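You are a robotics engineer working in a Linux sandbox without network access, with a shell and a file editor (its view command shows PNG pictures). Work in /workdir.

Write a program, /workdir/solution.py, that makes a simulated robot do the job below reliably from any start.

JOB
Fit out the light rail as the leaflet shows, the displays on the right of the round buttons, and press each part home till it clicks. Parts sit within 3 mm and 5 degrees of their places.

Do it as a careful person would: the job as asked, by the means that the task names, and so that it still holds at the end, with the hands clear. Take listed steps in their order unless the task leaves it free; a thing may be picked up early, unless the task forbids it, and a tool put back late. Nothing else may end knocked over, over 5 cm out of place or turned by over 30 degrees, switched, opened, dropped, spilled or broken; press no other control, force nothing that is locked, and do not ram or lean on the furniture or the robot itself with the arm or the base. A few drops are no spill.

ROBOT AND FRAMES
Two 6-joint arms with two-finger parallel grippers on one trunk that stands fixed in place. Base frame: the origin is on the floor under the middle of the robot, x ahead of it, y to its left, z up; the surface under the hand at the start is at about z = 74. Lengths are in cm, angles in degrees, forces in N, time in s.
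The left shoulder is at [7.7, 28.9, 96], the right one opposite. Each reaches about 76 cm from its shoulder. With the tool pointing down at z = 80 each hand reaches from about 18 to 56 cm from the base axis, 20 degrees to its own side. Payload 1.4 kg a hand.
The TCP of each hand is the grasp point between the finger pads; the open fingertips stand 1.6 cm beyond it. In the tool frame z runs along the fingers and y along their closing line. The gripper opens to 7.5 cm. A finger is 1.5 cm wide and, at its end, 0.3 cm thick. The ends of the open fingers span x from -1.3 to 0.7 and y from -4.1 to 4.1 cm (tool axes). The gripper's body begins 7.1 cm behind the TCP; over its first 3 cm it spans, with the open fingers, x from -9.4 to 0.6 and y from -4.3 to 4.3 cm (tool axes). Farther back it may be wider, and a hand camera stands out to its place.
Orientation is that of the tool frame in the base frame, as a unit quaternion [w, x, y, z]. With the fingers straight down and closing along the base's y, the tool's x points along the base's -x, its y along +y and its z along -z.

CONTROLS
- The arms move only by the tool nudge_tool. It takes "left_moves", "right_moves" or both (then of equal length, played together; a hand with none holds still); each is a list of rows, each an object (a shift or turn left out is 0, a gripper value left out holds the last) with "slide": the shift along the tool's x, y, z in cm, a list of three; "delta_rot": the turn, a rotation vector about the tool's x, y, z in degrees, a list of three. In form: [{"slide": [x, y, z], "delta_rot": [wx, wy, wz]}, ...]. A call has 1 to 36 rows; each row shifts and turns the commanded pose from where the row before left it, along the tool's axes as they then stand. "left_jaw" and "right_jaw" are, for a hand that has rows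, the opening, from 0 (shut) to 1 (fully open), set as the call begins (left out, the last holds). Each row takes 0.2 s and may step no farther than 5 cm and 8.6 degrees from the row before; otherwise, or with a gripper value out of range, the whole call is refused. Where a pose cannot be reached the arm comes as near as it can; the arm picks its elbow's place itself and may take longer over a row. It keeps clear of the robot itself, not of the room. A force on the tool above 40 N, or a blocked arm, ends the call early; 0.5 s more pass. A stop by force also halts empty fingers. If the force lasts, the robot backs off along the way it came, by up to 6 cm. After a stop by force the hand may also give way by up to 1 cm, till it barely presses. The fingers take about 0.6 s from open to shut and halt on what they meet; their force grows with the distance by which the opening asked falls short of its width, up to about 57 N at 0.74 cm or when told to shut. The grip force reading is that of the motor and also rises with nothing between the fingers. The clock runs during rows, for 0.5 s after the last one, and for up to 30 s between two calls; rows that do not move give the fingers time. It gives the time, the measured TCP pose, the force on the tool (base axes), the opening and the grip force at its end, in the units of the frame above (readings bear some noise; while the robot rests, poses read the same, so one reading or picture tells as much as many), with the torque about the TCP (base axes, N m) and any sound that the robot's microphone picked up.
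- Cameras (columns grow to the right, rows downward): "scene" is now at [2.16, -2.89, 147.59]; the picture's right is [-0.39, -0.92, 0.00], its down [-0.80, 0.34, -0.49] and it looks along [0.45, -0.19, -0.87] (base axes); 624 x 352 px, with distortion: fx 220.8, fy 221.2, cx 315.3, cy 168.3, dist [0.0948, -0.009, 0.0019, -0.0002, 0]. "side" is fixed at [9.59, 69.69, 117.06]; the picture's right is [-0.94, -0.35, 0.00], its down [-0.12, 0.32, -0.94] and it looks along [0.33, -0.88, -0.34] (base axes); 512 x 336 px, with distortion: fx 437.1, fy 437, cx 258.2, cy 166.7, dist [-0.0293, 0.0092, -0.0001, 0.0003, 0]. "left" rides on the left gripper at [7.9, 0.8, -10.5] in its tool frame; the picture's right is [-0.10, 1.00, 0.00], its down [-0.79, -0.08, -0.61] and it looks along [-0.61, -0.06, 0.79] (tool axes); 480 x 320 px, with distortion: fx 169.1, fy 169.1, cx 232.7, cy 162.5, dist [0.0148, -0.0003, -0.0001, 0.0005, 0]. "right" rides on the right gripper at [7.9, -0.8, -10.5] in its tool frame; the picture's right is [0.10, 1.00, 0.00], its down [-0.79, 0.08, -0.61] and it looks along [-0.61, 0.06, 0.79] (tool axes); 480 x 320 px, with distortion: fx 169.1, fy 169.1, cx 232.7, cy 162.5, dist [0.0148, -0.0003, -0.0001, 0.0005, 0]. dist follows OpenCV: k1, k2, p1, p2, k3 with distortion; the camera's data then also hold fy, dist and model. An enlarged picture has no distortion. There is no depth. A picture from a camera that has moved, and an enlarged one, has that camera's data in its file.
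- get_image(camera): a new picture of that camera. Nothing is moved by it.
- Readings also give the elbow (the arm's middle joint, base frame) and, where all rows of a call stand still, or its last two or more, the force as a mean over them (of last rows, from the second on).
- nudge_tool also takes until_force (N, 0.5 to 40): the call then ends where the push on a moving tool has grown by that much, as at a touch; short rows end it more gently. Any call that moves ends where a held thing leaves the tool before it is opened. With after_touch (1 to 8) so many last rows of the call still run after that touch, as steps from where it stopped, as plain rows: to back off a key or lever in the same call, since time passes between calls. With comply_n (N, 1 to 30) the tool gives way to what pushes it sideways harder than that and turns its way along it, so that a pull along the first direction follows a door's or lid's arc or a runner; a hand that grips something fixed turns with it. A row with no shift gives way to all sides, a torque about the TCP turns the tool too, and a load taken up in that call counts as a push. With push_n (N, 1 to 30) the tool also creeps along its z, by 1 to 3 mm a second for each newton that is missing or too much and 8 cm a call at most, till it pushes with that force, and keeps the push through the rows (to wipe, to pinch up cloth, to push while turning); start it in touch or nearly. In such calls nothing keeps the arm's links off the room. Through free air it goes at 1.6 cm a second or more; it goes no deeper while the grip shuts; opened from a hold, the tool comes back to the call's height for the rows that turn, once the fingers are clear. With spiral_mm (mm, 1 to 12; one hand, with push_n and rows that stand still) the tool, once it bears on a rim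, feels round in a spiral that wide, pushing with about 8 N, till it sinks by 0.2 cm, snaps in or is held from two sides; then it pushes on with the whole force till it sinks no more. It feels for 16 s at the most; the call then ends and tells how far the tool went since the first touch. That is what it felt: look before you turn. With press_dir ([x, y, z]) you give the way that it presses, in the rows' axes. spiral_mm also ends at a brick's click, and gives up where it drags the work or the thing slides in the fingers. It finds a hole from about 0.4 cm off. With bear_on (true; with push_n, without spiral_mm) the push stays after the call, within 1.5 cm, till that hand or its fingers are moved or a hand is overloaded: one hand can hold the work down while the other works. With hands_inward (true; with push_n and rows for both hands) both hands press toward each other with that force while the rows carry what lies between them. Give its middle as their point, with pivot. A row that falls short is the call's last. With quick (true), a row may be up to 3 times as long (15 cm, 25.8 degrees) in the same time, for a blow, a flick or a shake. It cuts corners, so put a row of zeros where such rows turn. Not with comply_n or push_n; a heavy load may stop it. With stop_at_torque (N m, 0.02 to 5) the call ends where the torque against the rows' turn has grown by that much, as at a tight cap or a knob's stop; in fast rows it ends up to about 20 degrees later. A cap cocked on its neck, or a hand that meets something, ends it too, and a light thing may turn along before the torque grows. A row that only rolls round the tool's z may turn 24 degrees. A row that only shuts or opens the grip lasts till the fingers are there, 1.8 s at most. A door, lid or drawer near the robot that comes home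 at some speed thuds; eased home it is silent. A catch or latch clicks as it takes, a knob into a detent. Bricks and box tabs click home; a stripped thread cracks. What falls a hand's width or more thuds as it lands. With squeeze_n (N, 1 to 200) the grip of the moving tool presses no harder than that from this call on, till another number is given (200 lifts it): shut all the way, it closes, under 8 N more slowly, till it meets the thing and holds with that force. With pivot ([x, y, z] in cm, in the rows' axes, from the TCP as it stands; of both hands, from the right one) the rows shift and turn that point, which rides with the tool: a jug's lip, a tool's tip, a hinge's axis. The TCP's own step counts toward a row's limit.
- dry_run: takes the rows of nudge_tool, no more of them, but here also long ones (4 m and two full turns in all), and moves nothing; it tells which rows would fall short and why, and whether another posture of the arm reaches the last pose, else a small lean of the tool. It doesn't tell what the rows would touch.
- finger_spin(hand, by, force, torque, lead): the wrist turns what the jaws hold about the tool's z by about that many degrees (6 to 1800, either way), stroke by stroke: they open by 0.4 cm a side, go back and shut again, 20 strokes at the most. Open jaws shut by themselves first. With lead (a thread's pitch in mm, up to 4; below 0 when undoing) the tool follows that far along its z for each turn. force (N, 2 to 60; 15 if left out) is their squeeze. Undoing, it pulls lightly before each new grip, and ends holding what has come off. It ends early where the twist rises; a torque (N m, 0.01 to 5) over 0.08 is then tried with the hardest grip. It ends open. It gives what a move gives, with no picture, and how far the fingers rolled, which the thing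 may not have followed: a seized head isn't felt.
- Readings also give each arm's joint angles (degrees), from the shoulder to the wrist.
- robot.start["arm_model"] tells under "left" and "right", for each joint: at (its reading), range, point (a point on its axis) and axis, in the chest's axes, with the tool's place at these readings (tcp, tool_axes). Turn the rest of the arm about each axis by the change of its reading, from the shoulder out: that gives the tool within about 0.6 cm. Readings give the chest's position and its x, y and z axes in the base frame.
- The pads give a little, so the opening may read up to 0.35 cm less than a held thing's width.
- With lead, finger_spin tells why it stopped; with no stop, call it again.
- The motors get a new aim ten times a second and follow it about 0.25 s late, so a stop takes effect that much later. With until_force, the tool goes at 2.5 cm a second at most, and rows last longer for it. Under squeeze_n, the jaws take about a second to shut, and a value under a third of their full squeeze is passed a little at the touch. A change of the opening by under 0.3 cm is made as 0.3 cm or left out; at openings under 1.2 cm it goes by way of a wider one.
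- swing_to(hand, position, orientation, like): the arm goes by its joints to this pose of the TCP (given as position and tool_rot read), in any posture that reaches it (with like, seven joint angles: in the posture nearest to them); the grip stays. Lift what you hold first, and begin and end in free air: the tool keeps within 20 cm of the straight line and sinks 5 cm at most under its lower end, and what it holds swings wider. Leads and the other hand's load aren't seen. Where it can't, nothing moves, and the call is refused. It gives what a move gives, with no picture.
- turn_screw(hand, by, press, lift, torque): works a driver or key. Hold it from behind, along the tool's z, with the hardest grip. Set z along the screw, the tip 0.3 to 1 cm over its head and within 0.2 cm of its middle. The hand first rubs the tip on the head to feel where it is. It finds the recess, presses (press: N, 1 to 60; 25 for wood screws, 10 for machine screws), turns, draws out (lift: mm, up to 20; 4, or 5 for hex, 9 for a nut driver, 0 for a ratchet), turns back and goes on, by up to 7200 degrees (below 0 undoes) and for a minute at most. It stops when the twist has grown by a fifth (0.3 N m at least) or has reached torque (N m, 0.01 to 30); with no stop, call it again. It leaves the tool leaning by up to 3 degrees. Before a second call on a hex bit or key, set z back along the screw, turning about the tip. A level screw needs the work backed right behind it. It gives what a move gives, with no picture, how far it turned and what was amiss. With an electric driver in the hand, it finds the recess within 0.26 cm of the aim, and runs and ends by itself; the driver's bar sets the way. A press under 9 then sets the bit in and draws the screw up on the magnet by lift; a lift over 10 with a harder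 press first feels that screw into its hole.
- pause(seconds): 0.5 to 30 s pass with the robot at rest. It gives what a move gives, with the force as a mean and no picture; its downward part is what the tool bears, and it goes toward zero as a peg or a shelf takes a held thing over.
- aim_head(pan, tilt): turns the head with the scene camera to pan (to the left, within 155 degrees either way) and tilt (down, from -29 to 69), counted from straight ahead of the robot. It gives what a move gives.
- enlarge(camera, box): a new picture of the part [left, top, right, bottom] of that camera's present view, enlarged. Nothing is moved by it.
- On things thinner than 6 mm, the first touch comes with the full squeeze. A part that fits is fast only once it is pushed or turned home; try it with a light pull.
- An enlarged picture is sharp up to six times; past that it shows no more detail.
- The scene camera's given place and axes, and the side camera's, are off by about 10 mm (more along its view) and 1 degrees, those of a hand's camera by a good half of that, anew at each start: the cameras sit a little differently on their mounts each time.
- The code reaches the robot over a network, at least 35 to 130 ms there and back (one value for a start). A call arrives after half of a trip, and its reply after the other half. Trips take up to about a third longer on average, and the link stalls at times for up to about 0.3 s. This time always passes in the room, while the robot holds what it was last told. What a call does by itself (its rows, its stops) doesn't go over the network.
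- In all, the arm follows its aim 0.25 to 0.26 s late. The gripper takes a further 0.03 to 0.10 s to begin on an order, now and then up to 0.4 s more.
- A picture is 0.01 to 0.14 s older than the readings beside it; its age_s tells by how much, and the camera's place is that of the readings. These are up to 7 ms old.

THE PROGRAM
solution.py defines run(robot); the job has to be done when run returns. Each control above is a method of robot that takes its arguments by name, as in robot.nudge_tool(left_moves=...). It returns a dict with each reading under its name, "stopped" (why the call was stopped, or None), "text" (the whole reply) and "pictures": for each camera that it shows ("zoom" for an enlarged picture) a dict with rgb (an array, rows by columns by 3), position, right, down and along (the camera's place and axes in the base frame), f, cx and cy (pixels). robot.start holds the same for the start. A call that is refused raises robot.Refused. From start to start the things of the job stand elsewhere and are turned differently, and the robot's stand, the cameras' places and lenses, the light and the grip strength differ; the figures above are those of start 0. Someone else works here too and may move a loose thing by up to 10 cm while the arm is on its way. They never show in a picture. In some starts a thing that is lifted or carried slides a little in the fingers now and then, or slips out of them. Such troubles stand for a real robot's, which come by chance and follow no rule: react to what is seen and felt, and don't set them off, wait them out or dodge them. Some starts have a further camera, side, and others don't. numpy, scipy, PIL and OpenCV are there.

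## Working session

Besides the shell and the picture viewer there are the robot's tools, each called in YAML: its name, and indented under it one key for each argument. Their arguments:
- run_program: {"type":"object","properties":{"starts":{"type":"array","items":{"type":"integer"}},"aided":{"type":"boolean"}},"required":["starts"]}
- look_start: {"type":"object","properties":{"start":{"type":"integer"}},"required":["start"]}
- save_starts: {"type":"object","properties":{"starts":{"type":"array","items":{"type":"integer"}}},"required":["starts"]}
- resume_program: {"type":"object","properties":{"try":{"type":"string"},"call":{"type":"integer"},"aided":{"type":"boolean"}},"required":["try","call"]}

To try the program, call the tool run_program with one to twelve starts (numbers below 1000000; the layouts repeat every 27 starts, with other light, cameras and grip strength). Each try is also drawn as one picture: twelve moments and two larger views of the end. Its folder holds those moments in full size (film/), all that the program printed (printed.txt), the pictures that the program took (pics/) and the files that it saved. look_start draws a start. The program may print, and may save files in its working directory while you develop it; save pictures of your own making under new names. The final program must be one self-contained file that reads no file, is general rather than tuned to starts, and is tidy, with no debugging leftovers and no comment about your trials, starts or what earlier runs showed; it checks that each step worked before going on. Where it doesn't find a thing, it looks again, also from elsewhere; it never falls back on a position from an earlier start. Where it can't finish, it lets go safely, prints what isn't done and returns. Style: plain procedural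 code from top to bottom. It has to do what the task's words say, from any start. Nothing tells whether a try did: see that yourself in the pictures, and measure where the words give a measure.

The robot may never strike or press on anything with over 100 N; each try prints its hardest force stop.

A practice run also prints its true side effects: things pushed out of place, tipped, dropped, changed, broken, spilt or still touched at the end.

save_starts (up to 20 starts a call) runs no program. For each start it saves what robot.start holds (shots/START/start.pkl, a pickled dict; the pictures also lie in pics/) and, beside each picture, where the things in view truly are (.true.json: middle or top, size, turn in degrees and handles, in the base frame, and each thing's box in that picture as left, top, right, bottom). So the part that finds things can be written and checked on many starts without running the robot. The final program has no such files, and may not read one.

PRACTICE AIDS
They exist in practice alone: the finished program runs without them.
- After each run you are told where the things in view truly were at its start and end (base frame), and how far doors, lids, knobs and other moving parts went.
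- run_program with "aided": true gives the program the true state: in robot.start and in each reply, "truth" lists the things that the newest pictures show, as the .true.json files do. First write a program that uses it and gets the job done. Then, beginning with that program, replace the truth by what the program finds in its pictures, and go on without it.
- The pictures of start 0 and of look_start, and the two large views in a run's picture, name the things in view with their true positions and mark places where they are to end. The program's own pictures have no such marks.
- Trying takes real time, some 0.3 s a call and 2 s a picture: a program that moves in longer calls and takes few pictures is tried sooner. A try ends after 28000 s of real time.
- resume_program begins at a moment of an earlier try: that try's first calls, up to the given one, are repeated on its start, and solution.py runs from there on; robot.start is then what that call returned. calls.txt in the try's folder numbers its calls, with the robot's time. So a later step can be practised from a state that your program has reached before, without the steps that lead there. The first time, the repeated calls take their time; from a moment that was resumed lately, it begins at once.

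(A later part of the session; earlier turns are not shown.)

```bash
cd /workdir && wc -l src/*.py && cat src/pc_do.py
```

```text
   61 src/p1_geom.py
   51 src/p2_shapes.py
  151 src/p3_pic.py
  134 src/p4_fit.py
  174 src/p5_find.py
   75 src/p6_arm.py
   72 src/p7_hand.py
  137 src/p8_move.py
  127 src/p9_survey.py
   96 src/pa_cal.py
   99 src/pb_plan.py
  324 src/pc_do.py
  144 src/pd_job.py
 1645 total
# ---------------------------------------------------------------- taking a part

def leaning_poses(hand, point, leans, rolls):
    """Tool poses at a point, leant outward from the arm's base and rolled."""
    facing = frame(point, (0, 0, heading(point - arm_base(hand))))
    return np.array([facing @ frame(degrees=(0, -lean, 0)) @ frame(degrees=(0, 0, roll)) @ DOWN
                     for lean, roll in product(leans, rolls)])


def seek(cell, hand, part):
    """The best match of a loose part in the hand's camera, near its known place or else farther off; or None."""
    shape, centre = part["shape"], middle(part["shape"], part["pose"])
    others, tumbled = fixed_things(cell) + loose_things(cell, part), shape["name"] in cell["tumbled"]
    match = locate_part(look(cell, hand, centre, 2.4), shape, centre, 3, others, 0.4, tumbled)
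    if match is None or match["share"] < 0.6:
        match = locate_part(look(cell, hand), shape, centre, 12, others, 0.4, tumbled)
        if match is not None:
            centre = middle(shape, match["pose"])
            match = locate_part(look(cell, hand, centre, 2.4), shape, centre, 3, others, 0.4, tumbled)
    return match


def inspect(cell, hand, part, like=DOWN):
    """Find a loose part from steeply above, with the tool turned much like a given pose, or else from another side."""
    shape, centre = part["shape"], middle(part["shape"], part["pose"])
    tools = leaning_poses(hand, centre, range(-15, 61, 15), range(-100, 101, 20))
    tools = np.concatenate([tools @ frame(back) for back in ((-0.7, 0, -11), (3.5, 0, -9))])
    eyes = (tools @ cell[hand]["mount"])[:, :3, 3] - centre
    eyes /= norm(eyes, axis=1, keepdims=True)
    room = clearance(tools, hand_spheres(OPENING), fixed_things(cell) + loose_things(cell, part))
    spare = reach_margin(cell, hand, tools)
    merit = 5 * eyes[:, 2] + 0.3 * (tools[:, :3, :3] * like[:3, :3]).sum(axis=(1, 2)) + np.minimum(spare, 6) + 5 * np.minimum(room, 2)
    make_way(cell, hand)
    set_jaws(cell, hand, OPENING)
    for _ in range(2):
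        best = np.argmax(merit)
        if room[best] < 0.8 or spare[best] < -25:
            break
        travel(cell, hand, tools[best])
        match = seek(cell, hand, part)
        if match is not None:
            trace("  seen", twist(inv(part["pose"]) @ nearest_twin(shape, match["pose"], part["pose"])), match["quality"], match["share"])
            shift = norm(middle(shape, match["pose"]) - centre)
            part["seen by"] = [] if shift > 3 else [hand] + (part["seen by"] if shift < 0.6 else [])
            part["pose"] = match["pose"]
            return True
        merit -= 5 * ramp(eyes @ eyes[best], 0.85, 0.95)
    return False


def holding(cell, plan):
    return abs(cell[plan["hand"]]["jaws"] + 0.1 - grip_width(plan["part"]["shape"], plan["grasp"])) < 0.4


def push(cell, hand, force, steps=(STILL,) * 8, **options):
    """Press straight down with a force."""
    nudge(cell, hand, steps, push_n=force, press_dir=(-tool_pose(cell, hand)[2, :3]).tolist(), **options)


def lift(cell, hand, height):
    move(cell, hand, raised(tool_pose(cell, hand), height), 0.8, 2)


def let_go(cell, hand, part=None):
    """Open the jaws as wide as there is room for, and draw back."""
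    tool, others = tool_pose(cell, hand), fixed_things(cell) + loose_things(cell, part)
    widths = np.minimum(cell[hand]["jaws"] + JAW_GAP + np.arange(0, 2.1, 0.5), OPENING)
    room = np.array([clearance(tool[None], hand_spheres(width), others, -np.inf)[0] for width in widths])
    set_jaws(cell, hand, widths[room > min(room[0], 0.8) - 0.05].max())
    move(cell, hand, hover_pose(tool_pose(cell, hand)))


def track_held(cell, plan, view, doubt):
    """Measure the part's pose in the fingers; only a clearly better fit is taken for a slide."""
    tool = tool_pose(cell, plan["hand"])
    things, pivot = [(plan["part"]["shape"], tool @ plan["held"])], tool @ frame(PAD)
    fit = fit_edges([view], things, pivot, doubt * np.array([1, 0.2, 1, 3, 5, 3]), (0.35, 0.2, 0.12, 0.1))
    trace("  held", twist(inv(pivot) @ fit["motion"] @ pivot), fit["share"], fit["count"])
    if fit["share"] < 0.6:
        spread = np.array([1, 0.05, 1, 0.7, 12, 0.7])
        starts = [pivot @ frame((x, 0, z), (0, pitch, 0)) @ inv(pivot)
                  for x, z, pitch in product((-0.6, 0, 0.6), (-0.3, 0.5), (-12, 0, 12))]
        slid = max((fit_edges([view], things, pivot, spread, (0.4, 0.25, 0.15, 0.1), start=start) for start in starts),
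                   key=lambda other: other["share"] - 0.1 * norm(twist(inv(pivot) @ other["motion"] @ pivot) / spread))
        trace("  slid", twist(inv(pivot) @ slid["motion"] @ pivot), slid["share"], slid["count"])
        if slid["share"] > max(fit["share"] + 0.3, 0.6):
            fit = slid
    plan["held"] = inv(tool) @ fit["motion"] @ tool @ plan["held"]


def look_at_held(cell, plan):
    return look(cell, plan["hand"], middle(plan["part"]["shape"], tool_pose(cell, plan["hand"]) @ plan["held"]))


def grip(cell, plan, tool):
    """Come down to a tool pose, shut the jaws on the part and lift it. Returns whether the hand holds it."""
    hand = plan["hand"]
    set_jaws(cell, hand, grip_width(plan["part"]["shape"], plan["grasp"]) + JAW_GAP)
    if move(cell, hand, raised(tool, 1.2) @ frame((0, 0, -1)), tolerance=0.4):
        move(cell, hand, tool, 0.7, 0.2)
        trace("  at", twist(inv(tool) @ tool_pose(cell, hand)), cell["reading"][hand + "_wrist_force"])
        set_jaws(cell, hand, 0)
    trace("  shut", cell[hand]["jaws"])
    plan["held"] = frame((inv(tool_pose(cell, hand)) @ tool)[:3, 3] * [1, 0, 1]) @ inv(plan["grasp"])
    if holding(cell, plan):
        move(cell, hand, raised(tool, 1.5), 0.7)
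        move(cell, hand, hover_pose(tool))
    if holding(cell, plan):
        track_held(cell, plan, look_at_held(cell, plan), 0.25)
    return holding(cell, plan)


def take(cell, plan):
    """Check that the part still lies as seen, grip it and lift it. Returns whether the hand holds it."""
    hand, part, grasp, source = plan["hand"], plan["part"], plan["grasp"], plan["source"]
    shape, centre = part["shape"], middle(part["shape"], source)
    if not travel(cell, hand, hover_pose(source @ grasp)):
        return False
    fit = fit_edges([look(cell, hand, centre)], [(shape, source)], frame(centre), np.array([0.17, 0.17, 0.3, 0.3, 0.3, 1.5]),
                    (0.6, 0.35, 0.2, 0.15), fixed_things(cell) + loose_things(cell, part))
    trace("  check", twist(inv(frame(centre)) @ fit["motion"] @ frame(centre)), fit["share"])
    if fit["share"] > 0.55:
        source = fit["motion"] @ source
    elif part["seen by"][:2] != [hand, hand]:
        return False
    return grip(cell, plan, source @ grasp)


def set_down(cell, plan, target):
    """Stand the held part on the table. Returns whether it stayed in the fingers till then."""
    hand, part = plan["hand"], plan["part"]
    travel(cell, hand, hover_pose(target @ inv(plan["held"])), (part["shape"], plan["held"]))
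    if not holding(cell, plan):
        return False
    track_held(cell, plan, look_at_held(cell, plan), 0.1)
    move(cell, hand, raised(target @ inv(plan["held"]), 0.9))
    if not holding(cell, plan):
        return False
    push(cell, hand, 2)
    trace("  down", twist(inv(target) @ tool_pose(cell, hand) @ plan["held"]), cell["reading"][hand + "_wrist_force"])
    let_go(cell, hand, part)
    part["pose"] = target
    return True


# ---------------------------------------------------------------- shifting a part that can't be gripped

def fingertip_poses(hand, point, leans):
    """Poses of the shut hand that have its lowest tip at a point."""
    return np.array([tool @ frame((0.3 + 0.8 * np.clip(8 * tool[2, 0], -1, 1), 0, -1.5))
                     for tool in leaning_poses(hand, point, leans, range(-90, 91, 15))])


def touching_pose(cell, hand, point, others):
    """The handiest pose of the shut hand that has its lowest tip at a point, or None."""
    tools = fingertip_poses(hand, point, range(0, 71, 5))
    spare = np.min([reach_margin(cell, hand, poses) for poses in (tools, raised(tools, 2.5), hover_pose(tools))], axis=0)
    room = clearance(tools, hand_spheres(0), others)
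    best = np.argmax(0.15 * np.minimum(spare, 10) + 4 * np.minimum(room, 0.8) - tools[:, 2, 2])
    return tools[best] if spare[best] > 1 and room[best] > 0.15 else None


def drag(cell, part):
    """Draw a part on the table toward the arm or into the open, with the shut fingers laid over its far edge."""
    shape, others = part["shape"], fixed_things(cell) + loose_things(cell, part)
    centre, ways = middle(shape, part["pose"]), lathe([(1, 0)])
    hand = nearest_hand(centre)
    inward = (arm_base(hand) - centre) / norm(arm_base(hand) - centre)
    room = np.min([clearance(np.array([frame(length * way) for way in ways]), part_spheres(shape, part["pose"]), others, -np.inf)
                   for length in (1.5, 3, 5)], axis=0)
    way = ways[np.argmax(np.minimum(room, 1.5) + 3 * np.maximum(ways @ inward, 0.5))]
    to_edge = np.min((shape["high"] - shape["low"]) / 2 / (np.abs(way @ part["pose"][:3, :3]) + 1e-6))
    top = moved(part["pose"], shape["body"])[:, 2].max()
    tools = (touching_pose(cell, hand, np.r_[(centre - offset * way)[:2], top], others)
             for offset in np.arange(to_edge + 1.2, -0.6 * to_edge, -0.4))
    tool = next((tool for tool in tools if tool is not None), None)
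    trace("  drag", way, None if tool is None else (tool[:3, 3] - centre, solve_joints(hand, tool)))
    if tool is None:
        return
    cell["tumbled"].add(shape["name"])
    make_way(cell, hand)
    set_jaws(cell, hand, 0)
    if travel(cell, hand, hover_pose(tool)) and move(cell, hand, raised(tool, 0.6), tolerance=0.3):
        push(cell, hand, 2)
        push(cell, hand, 2, straight(inv(tool) @ frame(5.5 * way) @ tool, 0.4))
        part["pose"] = frame(4 * way) @ part["pose"]
    lift(cell, hand, 4)


def place_on_rail(cell, part):
    """Where on the rail the part would be, if the scene camera saw it lying there rather than on the table."""
    pixel = project(cell["bench"], middle(part["shape"], part["pose"]))[0]
    return moved(inv(cell["rail"]), on_level(cell["bench"], pixel, TABLE + RAIL_HEIGHT + 1))


def sweep(cell, part):
    """Push a part that has fallen on or against the rail off it, with the shut fingers."""
    along, across, _ = place_on_rail(cell, part)
    centre, others = moved(cell["rail"], (along, across, 0)), fixed_things(cell) + loose_things(cell, part)
    hand, options = nearest_hand(centre), []
    stances = fingertip_poses(hand, centre, range(0, 41, 10))
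    for side, aside, height in product((-1, 1), np.arange(-2, 2.1, 0.5), np.arange(0.6, 3.1, 0.6)):
        way, length = side * cell["rail"][:3, 1], 10.5 - side * across
        tools = frame(cell["rail"][:3, :3] @ (aside, -5 * side, height)) @ stances
        path = [frame(step * way) @ tools for step in np.linspace(0, length, 6)]
        room = np.min([clearance(poses, hand_spheres(0), others) for poses in path], axis=0)
        spare = np.min([reach_margin(cell, hand, poses) for poses in path + [hover_pose(tools)]], axis=0)
        merit = 12 * np.minimum(room, 0.4) + 0.3 * np.minimum(spare, 8) + np.abs(tools[:, :3, 1] @ way)
        merit += side * (0.4 * across + 0.05 * (WORK_CENTRE[0] - centre[0])) - height - 0.4 * aside ** 2
        options.append((merit.max(), tools[np.argmax(merit)], length * way))
    _, tool, stroke = max(options, key=lambda option: option[0])
    trace("  sweep", along, across, stroke, twist(inv(cell["rail"]) @ tool)[:3])
    make_way(cell, hand)
    set_jaws(cell, hand, 0)
    if travel(cell, hand, hover_pose(tool)) and move(cell, hand, tool, 0.7, 0.25):
        nudge(cell, hand, straight(inv(tool) @ frame(stroke) @ tool, 0.4), until_force=20)
    lift(cell, hand, 5)


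# ---------------------------------------------------------------- fitting a part

def sight_rail(cell, views, place, seen, doubt, blockers):
    """Where the pictures show a place on the rail that was last seen at a given pose."""
    things = [(shape, seen @ inv(place) @ pose) for shape, pose in fixed_things(cell)]
    fit = fit_edges(views, things, seen, doubt * np.array([1, 1, 1, 2, 2, 2]), (doubt + 0.15, 0.25, 0.15, 0.1), blockers)
    trace("  rail", twist(inv(place) @ fit["motion"] @ seen), fit["share"], fit["count"])
    return fit["motion"] @ seen


def sight_seat(cell, plan, doubt):
    """Measure the held part and its seat in the same pictures. Returns how far the part is beside and above home."""
    hand, shape, place = plan["hand"], plan["part"]["shape"], plan["target"]
    views = [look(cell, hand), look(cell, hand, moved(place, (0, 0, 1)))]
    track_held(cell, plan, views[1], 0.06)
    pose = tool_pose(cell, hand) @ plan["held"]
    blockers = [(shape, pose), (shape, pose @ frame((0, 0, -PLUG)))] + loose_things(cell, plan["part"])
    plan["seen"] = sight_rail(cell, views, place, plan["seen"], doubt, blockers)
    trace("  off", twist(inv(plan["seen"]) @ pose))
    offset = (inv(plan["seen"]) @ pose)[:3, 3]
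    return norm(offset[:2]), offset[2]


def line_up(cell, plan):
    """Bring the held part just above its seat by eye. Returns whether it is there."""
    hand, plan["seen"] = plan["hand"], plan["target"]
    hover = hover_pose(raised(plan["target"], 1) @ inv(plan["held"]))
    if not (travel(cell, hand, hover, (plan["part"]["shape"], plan["held"])) and holding(cell, plan)):
        return False
    sight_seat(cell, plan, 0.4)
    for height in (2.3, PLUG + 0.5, PLUG + 0.4, PLUG + 0.4):
        if not (move(cell, hand, raised(plan["seen"], height) @ inv(plan["held"]), 1) and holding(cell, plan)):
            return False
        beside, above = sight_seat(cell, plan, 0.08)
        if above < PLUG + 0.7 and beside < 0.1:
            break
    return beside < 0.45


def sits_in(cell, plan):
    return holding(cell, plan) and max(sight_seat(cell, plan, 0.3)) < 0.45


def insert(cell, plan):
    """Push the held part into its seat. Returns whether it went in; cell["clicked"] tells if it is home."""
    hand = plan["hand"]
    for _ in range(2):
        if not line_up(cell, plan):
            return False
        cell["clicked"], upright = False, tool_pose(cell, hand)[2, 2] < -0.9
        push(cell, hand, 14)
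        trace("  pushed", twist(inv(plan["seen"]) @ tool_pose(cell, hand) @ plan["held"]), cell["reading"][hand + "_wrist_force"], extra(cell))
        if not cell["clicked"] and (upright or not sits_in(cell, plan)):
            push(cell, hand, 26, spiral_mm=6)
            trace("  spiral", twist(inv(plan["seen"]) @ tool_pose(cell, hand) @ plan["held"]), cell["reading"][hand + "_wrist_force"], extra(cell))
        push(cell, hand, 3, [STILL] * 4)
        if cell["clicked"] or sits_in(cell, plan):
            return True
        lift(cell, hand, 2)
    return False


def press_home(cell, seat):
    """Press on the part in a seat with the shut fingertips, clear of its button, till it clicks."""
    shape, place = seat["shape"], seat["pose"]
    point = moved(place, (1.0 if len(shape["marks"]) == 2 else 0, 0, shape["high"][2]))
    hand = nearest_hand(point)
    tool = touching_pose(cell, hand, point, fixed_things(cell, seat) + cell["obstacles"])
    if tool is None:
        return
    make_way(cell, hand)
    set_jaws(cell, hand, 0)
    cell["clicked"] = False
    if travel(cell, hand, hover_pose(tool)):
        views = [look(cell, hand), look(cell, hand, point)]
        tool = frame((sight_rail(cell, views, place, place, 0.3, loose_things(cell)) - place)[:3, 3]) @ tool
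        if move(cell, hand, raised(tool, 1.2), tolerance=0.25):
            for force in (20, 30, 30):
                if not cell["clicked"]:
                    push(cell, hand, force)
                    trace("  pressed", force, (tool_pose(cell, hand) - tool)[:3, 3], cell["reading"][hand + "_wrist_force"])
        lift(cell, hand, 3.5)
    seat["clicked"] |= cell["clicked"]


def fit_part(cell, plan, seat):
    """Put the held part into its seat. Returns whether it clicked; if not, the hand holds it again where it can."""
    hand, part = plan["hand"], plan["part"]
    if not insert(cell, plan):
        return False
    tool = tool_pose(cell, hand)
    let_go(cell, hand, part)
    cell["loose"] = [other for other in cell["loose"] if other is not part]
    seat.update(filled=True, clicked=cell["clicked"])
    if not seat["clicked"]:
        press_home(cell, seat)
    if not seat["clicked"]:
        make_way(cell, hand)
        if travel(cell, hand, hover_pose(tool)):
            grip(cell, plan, tool)
        cell["loose"].append(part)
    seat["filled"] = seat["clicked"]
    return seat["filled"]
```

```bash
cd /workdir && cat src/pd_job.py src/p9_survey.py
```

```text
# ---------------------------------------------------------------- the job

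ROUNDS = 5
AWKWARD = 9.5
HEAD_AIMS = [(-5, 55), (-15, 60), (5, 50)]


def look_over(cell):
    """Park both hands, check the seats that are in doubt and survey the bench anew."""
    for hand in SIDES:
        park(cell, hand)
    view, finished = scene_views(cell)[1], not open_seats(cell)
    cell["upset"] = False
    for seat in cell["seats"]:
        shown = presence(cell, view, seat)
        if seat["filled"] and (finished or seat["shaken"]) and shown < (-0.1 if seat["shape"]["colour"] in HUES else 0.18):
            trace("GONE", seat["shape"]["name"], shown)
            seat["filled"] = False
            cell["tumbled"].add(seat["shape"]["name"])
        elif not seat["filled"] and seat["shape"]["name"] in cell["tumbled"] and shown > 0.33:
            trace("THERE", seat["shape"]["name"], shown)
            seat["filled"] = True
            press_home(cell, seat)
            seat["filled"] = seat["clicked"]
    survey(cell, view)
    trace("SURVEY", [(p["shape"]["name"], twist(p["pose"]).round().tolist()) for p in cell["loose"] if p["shape"]["name"] in cell["tumbled"]])


def search_by_hand(cell, shape):
    """Look over the bench with the hands' cameras for a part that the scene camera doesn't show."""
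    cell["tumbled"].add(shape["name"])
    for y, x in product((-48, -28, -8, 16, 40), (68, 50, 32)):
        part = {"shape": shape, "pose": frame((x, y, TABLE + PLUG)), "seen by": []}
        if inspect(cell, nearest_hand((x, y)), part):
            cell["loose"].append(part)
            return


def carry(cell, plan, seat):
    """Carry out one leg of a plan. If the part slips away on it, cell["upset"] is set."""
    if take(cell, plan):
        if plan["final"] and fit_part(cell, plan, seat):
            trace("DONE", seat["shape"]["name"])
            return
        if holding(cell, plan) and set_down(cell, plan, plan["source" if plan["final"] else "target"]):
            return
    if "held" in plan:
        trace("LOST")
        let_go(cell, plan["hand"], plan["part"])
        cell["upset"] = True


def fill_seat(cell, seat, patient):
    """Bring a part to the seat and press it home. If patient, one that lies awkwardly is left for later."""
    shape, mishaps, misfits = seat["shape"], [], 0
    for _ in range(12):
        plans = [plan_transfer(cell, part, seat["pose"]) for part in cell["loose"] if part["shape"] is shape]
        plan = min(plans, key=lambda option: option["cost"], default=None)
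        if plan is None or (patient and plan["cost"] > AWKWARD and shape["name"] not in cell["tumbled"]):
            return
        part, centre = plan["part"], middle(shape, plan["part"]["pose"])
        hand = plan["hand"] if np.isfinite(plan["cost"]) else nearest_hand(centre)
        stuck = sum(norm(centre - place) < 2.5 for place in mishaps)
        along, across, _ = place_on_rail(cell, part)
        if stuck % 4 == 2 and abs(across) < 5.5 and -4 < along < RAIL_SPAN + 4:
            sweep(cell, part)
            cell["upset"] = True
        elif stuck and stuck % 2 == 0:
            drag(cell, part)
            cell["upset"] = True
        elif inspect(cell, hand, part, plan["source"] @ plan["grasp"]):
            plan = plan_transfer(cell, part, seat["pose"])
            trace(shape["name"], plan["hand"], plan["cost"], plan["final"], tilts(plan), plan["source"][:2, 3], plan["target"][:2, 3])
            if np.isinf(plan["cost"]):
                mishaps.append(centre)
                drag(cell, part)
            elif part["seen by"][:1] == [plan["hand"]]:
                carry(cell, plan, seat)
                misfits += "seen" in plan and not cell["upset"]
        else:
            trace("UNSEEN", shape["name"])
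            cell["upset"] = True
        if cell["upset"]:
            mishaps.append(centre)
            cell["tumbled"].add(shape["name"])
            look_over(cell)
        if seat["filled"] or misfits == 2 or stuck > 4:
            return


def must_wait(cell, seat, patient):
    """The beacon needs the controller; a module would hem in a cover's open seat beside it."""
    near = [other["shape"] for other in open_seats(cell) if norm((other["pose"] - seat["pose"])[:2, 3]) < 5.5]
    if seat["shape"] is BEACON:
        return any(shape is CONTROLLER for shape in near)
    return patient and seat["shape"] is not COVER and any(shape is COVER for shape in near)


def prepare(cell):
    """Find the rail, the leaflet and the parts, and calibrate both hands. Returns what went wrong, or None."""
    for hand in SIDES:
        park(cell, hand)
    for pan, tilt in HEAD_AIMS:
        cell["robot"].aim_head(pan=pan, tilt=tilt)
        cell["scene error"] = np.eye(4)
        wide, sharp = scene_views(cell)
        modules = find_rail(cell, wide, sharp) and find_leaflet(cell, wide)
        if modules:
            break
    else:
        return "the rail or the leaflet can't be made out"
    cell["seats"] = list_seats(cell, modules)
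    survey(cell, sharp)
    for hand in SIDES:
        if not (calibrate(cell, hand, 0) or calibrate(cell, hand, 3)):
            return f"the {hand} hand's camera can't make out the rail"
        trace(True, cell[hand]["errors"])
    return None


def fit_out(cell):
    """Fill the seats round by round, till every part has clicked and is seen in its place."""
    for round_number in range(ROUNDS):
        for seat in cell["seats"]:
            if not seat["filled"] and not must_wait(cell, seat, round_number < ROUNDS - 2):
                if round_number and not any(part["shape"] is seat["shape"] for part in cell["loose"]):
                    search_by_hand(cell, seat["shape"])
                fill_seat(cell, seat, round_number == 0)
        if not open_seats(cell):
            for seat in cell["seats"]:
                if seat["shaken"] and seat["shape"] is not CONTROLLER:  # The controller is pressed through the beacon.
                    seat["shaken"] = False
                    press_home(cell, seat)
        look_over(cell)
        if not open_seats(cell):
            return None
    return "still to be fitted: " + ", ".join(seat["shape"]["name"] for seat in open_seats(cell))


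def run(robot):
    cell = new_cell(robot)
    trouble = prepare(cell) or fit_out(cell)
    print(f"Not done: {trouble}." if trouble else "Done: every part has clicked home on the rail.")
    trace("OPEN", trouble)
# ---------------------------------------------------------------- surveying the bench

def mat_pixels(view):
    """Pixels of the middle of the bench, most of which show the mat."""
    pixels = project(view, [(x, y, TABLE) for x in np.arange(28, 62, 0.5) for y in np.arange(-40, 35, 0.5)])[0]
    return sample(view["rgb"], pixels[in_sight(view, pixels)][None])


def balanced_gains(picture, pose):
    return white_balance(mat_pixels(make_view(picture, pose, np.ones(3, np.float32))))


def scene_views(cell, zoom=4):
    """The scene camera's view, and a sharper one of the bench that is joined from enlarged pictures."""
    picture = cell["robot"].get_image(camera="scene")["pictures"]["scene"]
    pose = cell["scene error"] @ camera_pose(picture)
    gains = balanced_gains(picture, pose)
    wide = make_view(picture, pose, gains)
    size = np.array(wide["hidden"].shape[::-1]) // zoom
    corner = np.round(project(wide, WORK_CENTRE - [1, 8, 0])[0] - size * [1.4, 0.95]).astype(int)
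    warp = np.array([[zoom, 0, -zoom * corner[0]], [0, zoom, -zoom * corner[1]], [0, 0, 1.0]])
    extent = tuple(int(pixels) for pixels in zoom * size * [2.8, 1.9])
    blurred = cv2.warpAffine(wide["rgb"], warp[:2], extent)
    sharp = {"rgb": blurred.copy(), "lens": warp @ wide["lens"], "pose": pose, "hidden": np.zeros(extent[::-1], np.uint8)}
    for place in product(range(3), range(2)):
        start = corner + np.round(0.9 * size * place).astype(int)
        reply = cell["robot"].enlarge(camera="scene", box=np.r_[start, start + size].tolist())
        tile = make_view(reply["pictures"]["zoom"], pose, gains)
        onto = (sharp["lens"] @ inv(tile["lens"]))[:2]
        rgb = cv2.warpAffine(tile["rgb"], onto, extent)
        filled = cv2.warpAffine(np.ones(tile["hidden"].shape, np.float32), onto, extent) > 0.999
        sharp["rgb"][filled] = rgb[filled] * np.median((blurred[filled] + 1) / (rgb[filled] + 1), axis=0)
    return wide, sharp


def find_rail(cell, wide, sharp):
    """Find the rail, and take its being level on the table to correct the scene camera."""
    pivot = frame(WORK_CENTRE, (0, 0, -90))
    guess = pivot @ frame((-RAIL_SPAN / 2, 0, 0))
    for spread, tries in (([14, 8, 1, 0.01, 0.01, 8], 50000), ([16, 10, 1.5, 0.01, 0.01, 30], 300000)):
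        rough = search_rail(wide, guess, pivot, np.array(spread), tries) @ guess
        fit = fit_edges([sharp], [(RAIL, rough)], rough @ frame((RAIL_SPAN / 2, 0, 0)),
                        np.array([1, 1, 1, 0.1, 1, 2]), (0.8, 0.5, 0.3, 0.25))
        if fit["share"] > 0.65:
            seen = fit["motion"] @ rough
            cell["rail"] = frame((*seen[:2, 3], TABLE + RAIL_HEIGHT), (0, 0, heading(seen[:, 0])))
            cell["scene error"] = cell["rail"] @ inv(seen)
            wide["pose"] = sharp["pose"] = cell["scene error"] @ sharp["pose"]
            return True
    return False


def find_leaflet(cell, wide):
    """Find the leaflet behind the rail, and return the modules in the order in which it shows them."""
    paper = cv2.morphologyEx(wide["rgb"][..., 0], cv2.MORPH_CLOSE, np.ones((5, 5)))
    paper = ramp(paper / np.percentile(mat_pixels(wide)[..., 0], 80), 0.9, 1.6) - 0.4
    pivot = cell["rail"] @ frame((RAIL_SPAN / 2, 21, -RAIL_HEIGHT))
    grid = np.array([(x, 0, z) for x in np.arange(-23.25, 23.3, 1.5) for z in np.arange(-2.25, 32.3, 1.5)])
    inset = np.minimum(grid - LEAFLET["low"], LEAFLET["high"] - grid)[:, ::2].min(axis=1)
    rim, weights, guess = grid[inset < 3], np.sign(inset[inset < 3]), pivot @ LEAFLET_LEAN
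    pose = search_bright(wide, paper, moved(guess, rim), weights, pivot, np.array([10, 5, 0.1, 1, 0.3, 15]), 30000) @ guess
    cell["obstacles"] = [(DECK, np.eye(4)), (LEAFLET, pose), (LEAFLET_STAND, pose @ inv(LEAFLET_LEAN))]
    contrast = 2 * np.mean(sample(paper, project(wide, moved(pose, rim[None]))[0]) * weights)
    page = np.array([[(x, 0, z) for x in np.arange(-20, 20, 0.3)] for z in np.arange(2, 29, 0.3)])
    page = sample(wide["rgb"], project(wide, moved(pose, page))[0])
    peaks = [cv2.minMaxLoc(cv2.blur(likeness(page, module["colour"]), (9, 5))) for module in MODULES]
    trace("leaflet", contrast, min(peak[1] for peak in peaks))
    if contrast < 0.2 or min(peak[1] for peak in peaks) < 0.4:
        return None
    return [MODULES[index] for index in np.argsort([peak[3][0] for peak in peaks])]


def presence(cell, view, seat):
    """How much a picture speaks for (up to 1) or against (down to -1) a seat holding its part."""
    shape = seat["shape"]
    near = patch(view, middle(shape, seat["pose"]), 6)
    labels, maps = sketch(near, shape, seat["pose"]), evidence(near, shape)
    covered = sum(likeness(near["rgb"], colour) for colour in HUES if colour != shape["colour"]) > 0.5
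    covered = cv2.morphologyEx(np.uint8(covered), cv2.MORPH_OPEN, np.ones((7, 7)))
    return np.where(covered, 0.25, np.choose(labels, [0] + maps[:5]))[(labels > 0) & (labels != 4)].mean()


def find_stray(cell, shape, others):
    """A rough pose for a part that rests askew or on the rail, from where its colour shows; or None."""
    view = cell["bench"]
    sign = likeness(view["rgb"], shape["colour"]) > 0.5
    if shape["colour"] in HUES:
        others = [(other, pose) for other, pose in others if other is shape or "colour" not in other]
    else:
        change = np.log((view["rgb"] + 20) / (cell["first look"] + 20))
        sign &= np.abs(change - np.median(change)).max(axis=2) > 0.12
    sign &= without(view, [thing for thing in others if thing[0] is not RAIL], 0.5)["hidden"] == 0
    _, _, stats, pixels = cv2.connectedComponentsWithStats(np.uint8(cv2.blur(np.float32(sign), (11, 11)) > 0.6))
    centres = on_level(view, pixels[1:], TABLE + 1.5)
    sizes = stats[1:, cv2.CC_STAT_AREA] * (project(view, centres)[1] / view["lens"][0, 0]) ** 2
    footprint = np.prod((shape["high"] - shape["low"])[:2])
    blobs = [(size, centre) for size, centre in zip(sizes, centres)
             if footprint / 4 < size < 70 and norm((centre - arm_base(nearest_hand(centre)))[:2]) < 74]
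    if not blobs:
        return None
    return frame((*max(blobs, key=lambda blob: blob[0])[1][:2], TABLE)) @ resting_poses(shape)[0]


def survey(cell, sharp):
    """Note where the parts for the open seats lie, and where the mat is free of anything else."""
    mat = cv2.morphologyEx(np.uint8(likeness(cv2.blur(sharp["rgb"], (5, 5)), "mat") > 0.5), cv2.MORPH_OPEN, np.ones((9, 9)))
    _, labels, stats, _ = cv2.connectedComponentsWithStats(mat)
    bench = np.zeros_like(mat)
    paint(bench, np.argwhere(labels == 1 + np.argmax(stats[1:, cv2.CC_STAT_AREA]))[:, ::-1])
    cell.setdefault("first look", sharp["rgb"])
    cell["bench"], cell["loose"] = dict(sharp, hidden=1 - bench), []
    missing = []
    for shape in MODULES + [BEACON, TERMINATOR, CONTROLLER, COVER]:
        wanted, others = sum(seat["shape"] is shape for seat in open_seats(cell)), fixed_things(cell) + loose_things(cell)
        if wanted:
            area = without(cell["bench"], others)["hidden"] == 0
            matches = find_parts(sharp, shape, others, area, shape["name"] in cell["tumbled"])[:wanted]
            cell["loose"] += [{"shape": shape, "pose": match["pose"], "seen by": [], "match": match} for match in matches]
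            missing += [shape] * (wanted - len(matches))
    for shape in missing:
        pose = find_stray(cell, shape, fixed_things(cell) + loose_things(cell))
        trace("STRAY", shape["name"], None if pose is None else pose[:2, 3])
        if pose is not None:
            cell["loose"].append({"shape": shape, "pose": pose, "seen by": []})
    cell["mat"] = dict(sharp, hidden=1 - (mat | without(sharp, loose_things(cell), 0.8)["hidden"]))
```

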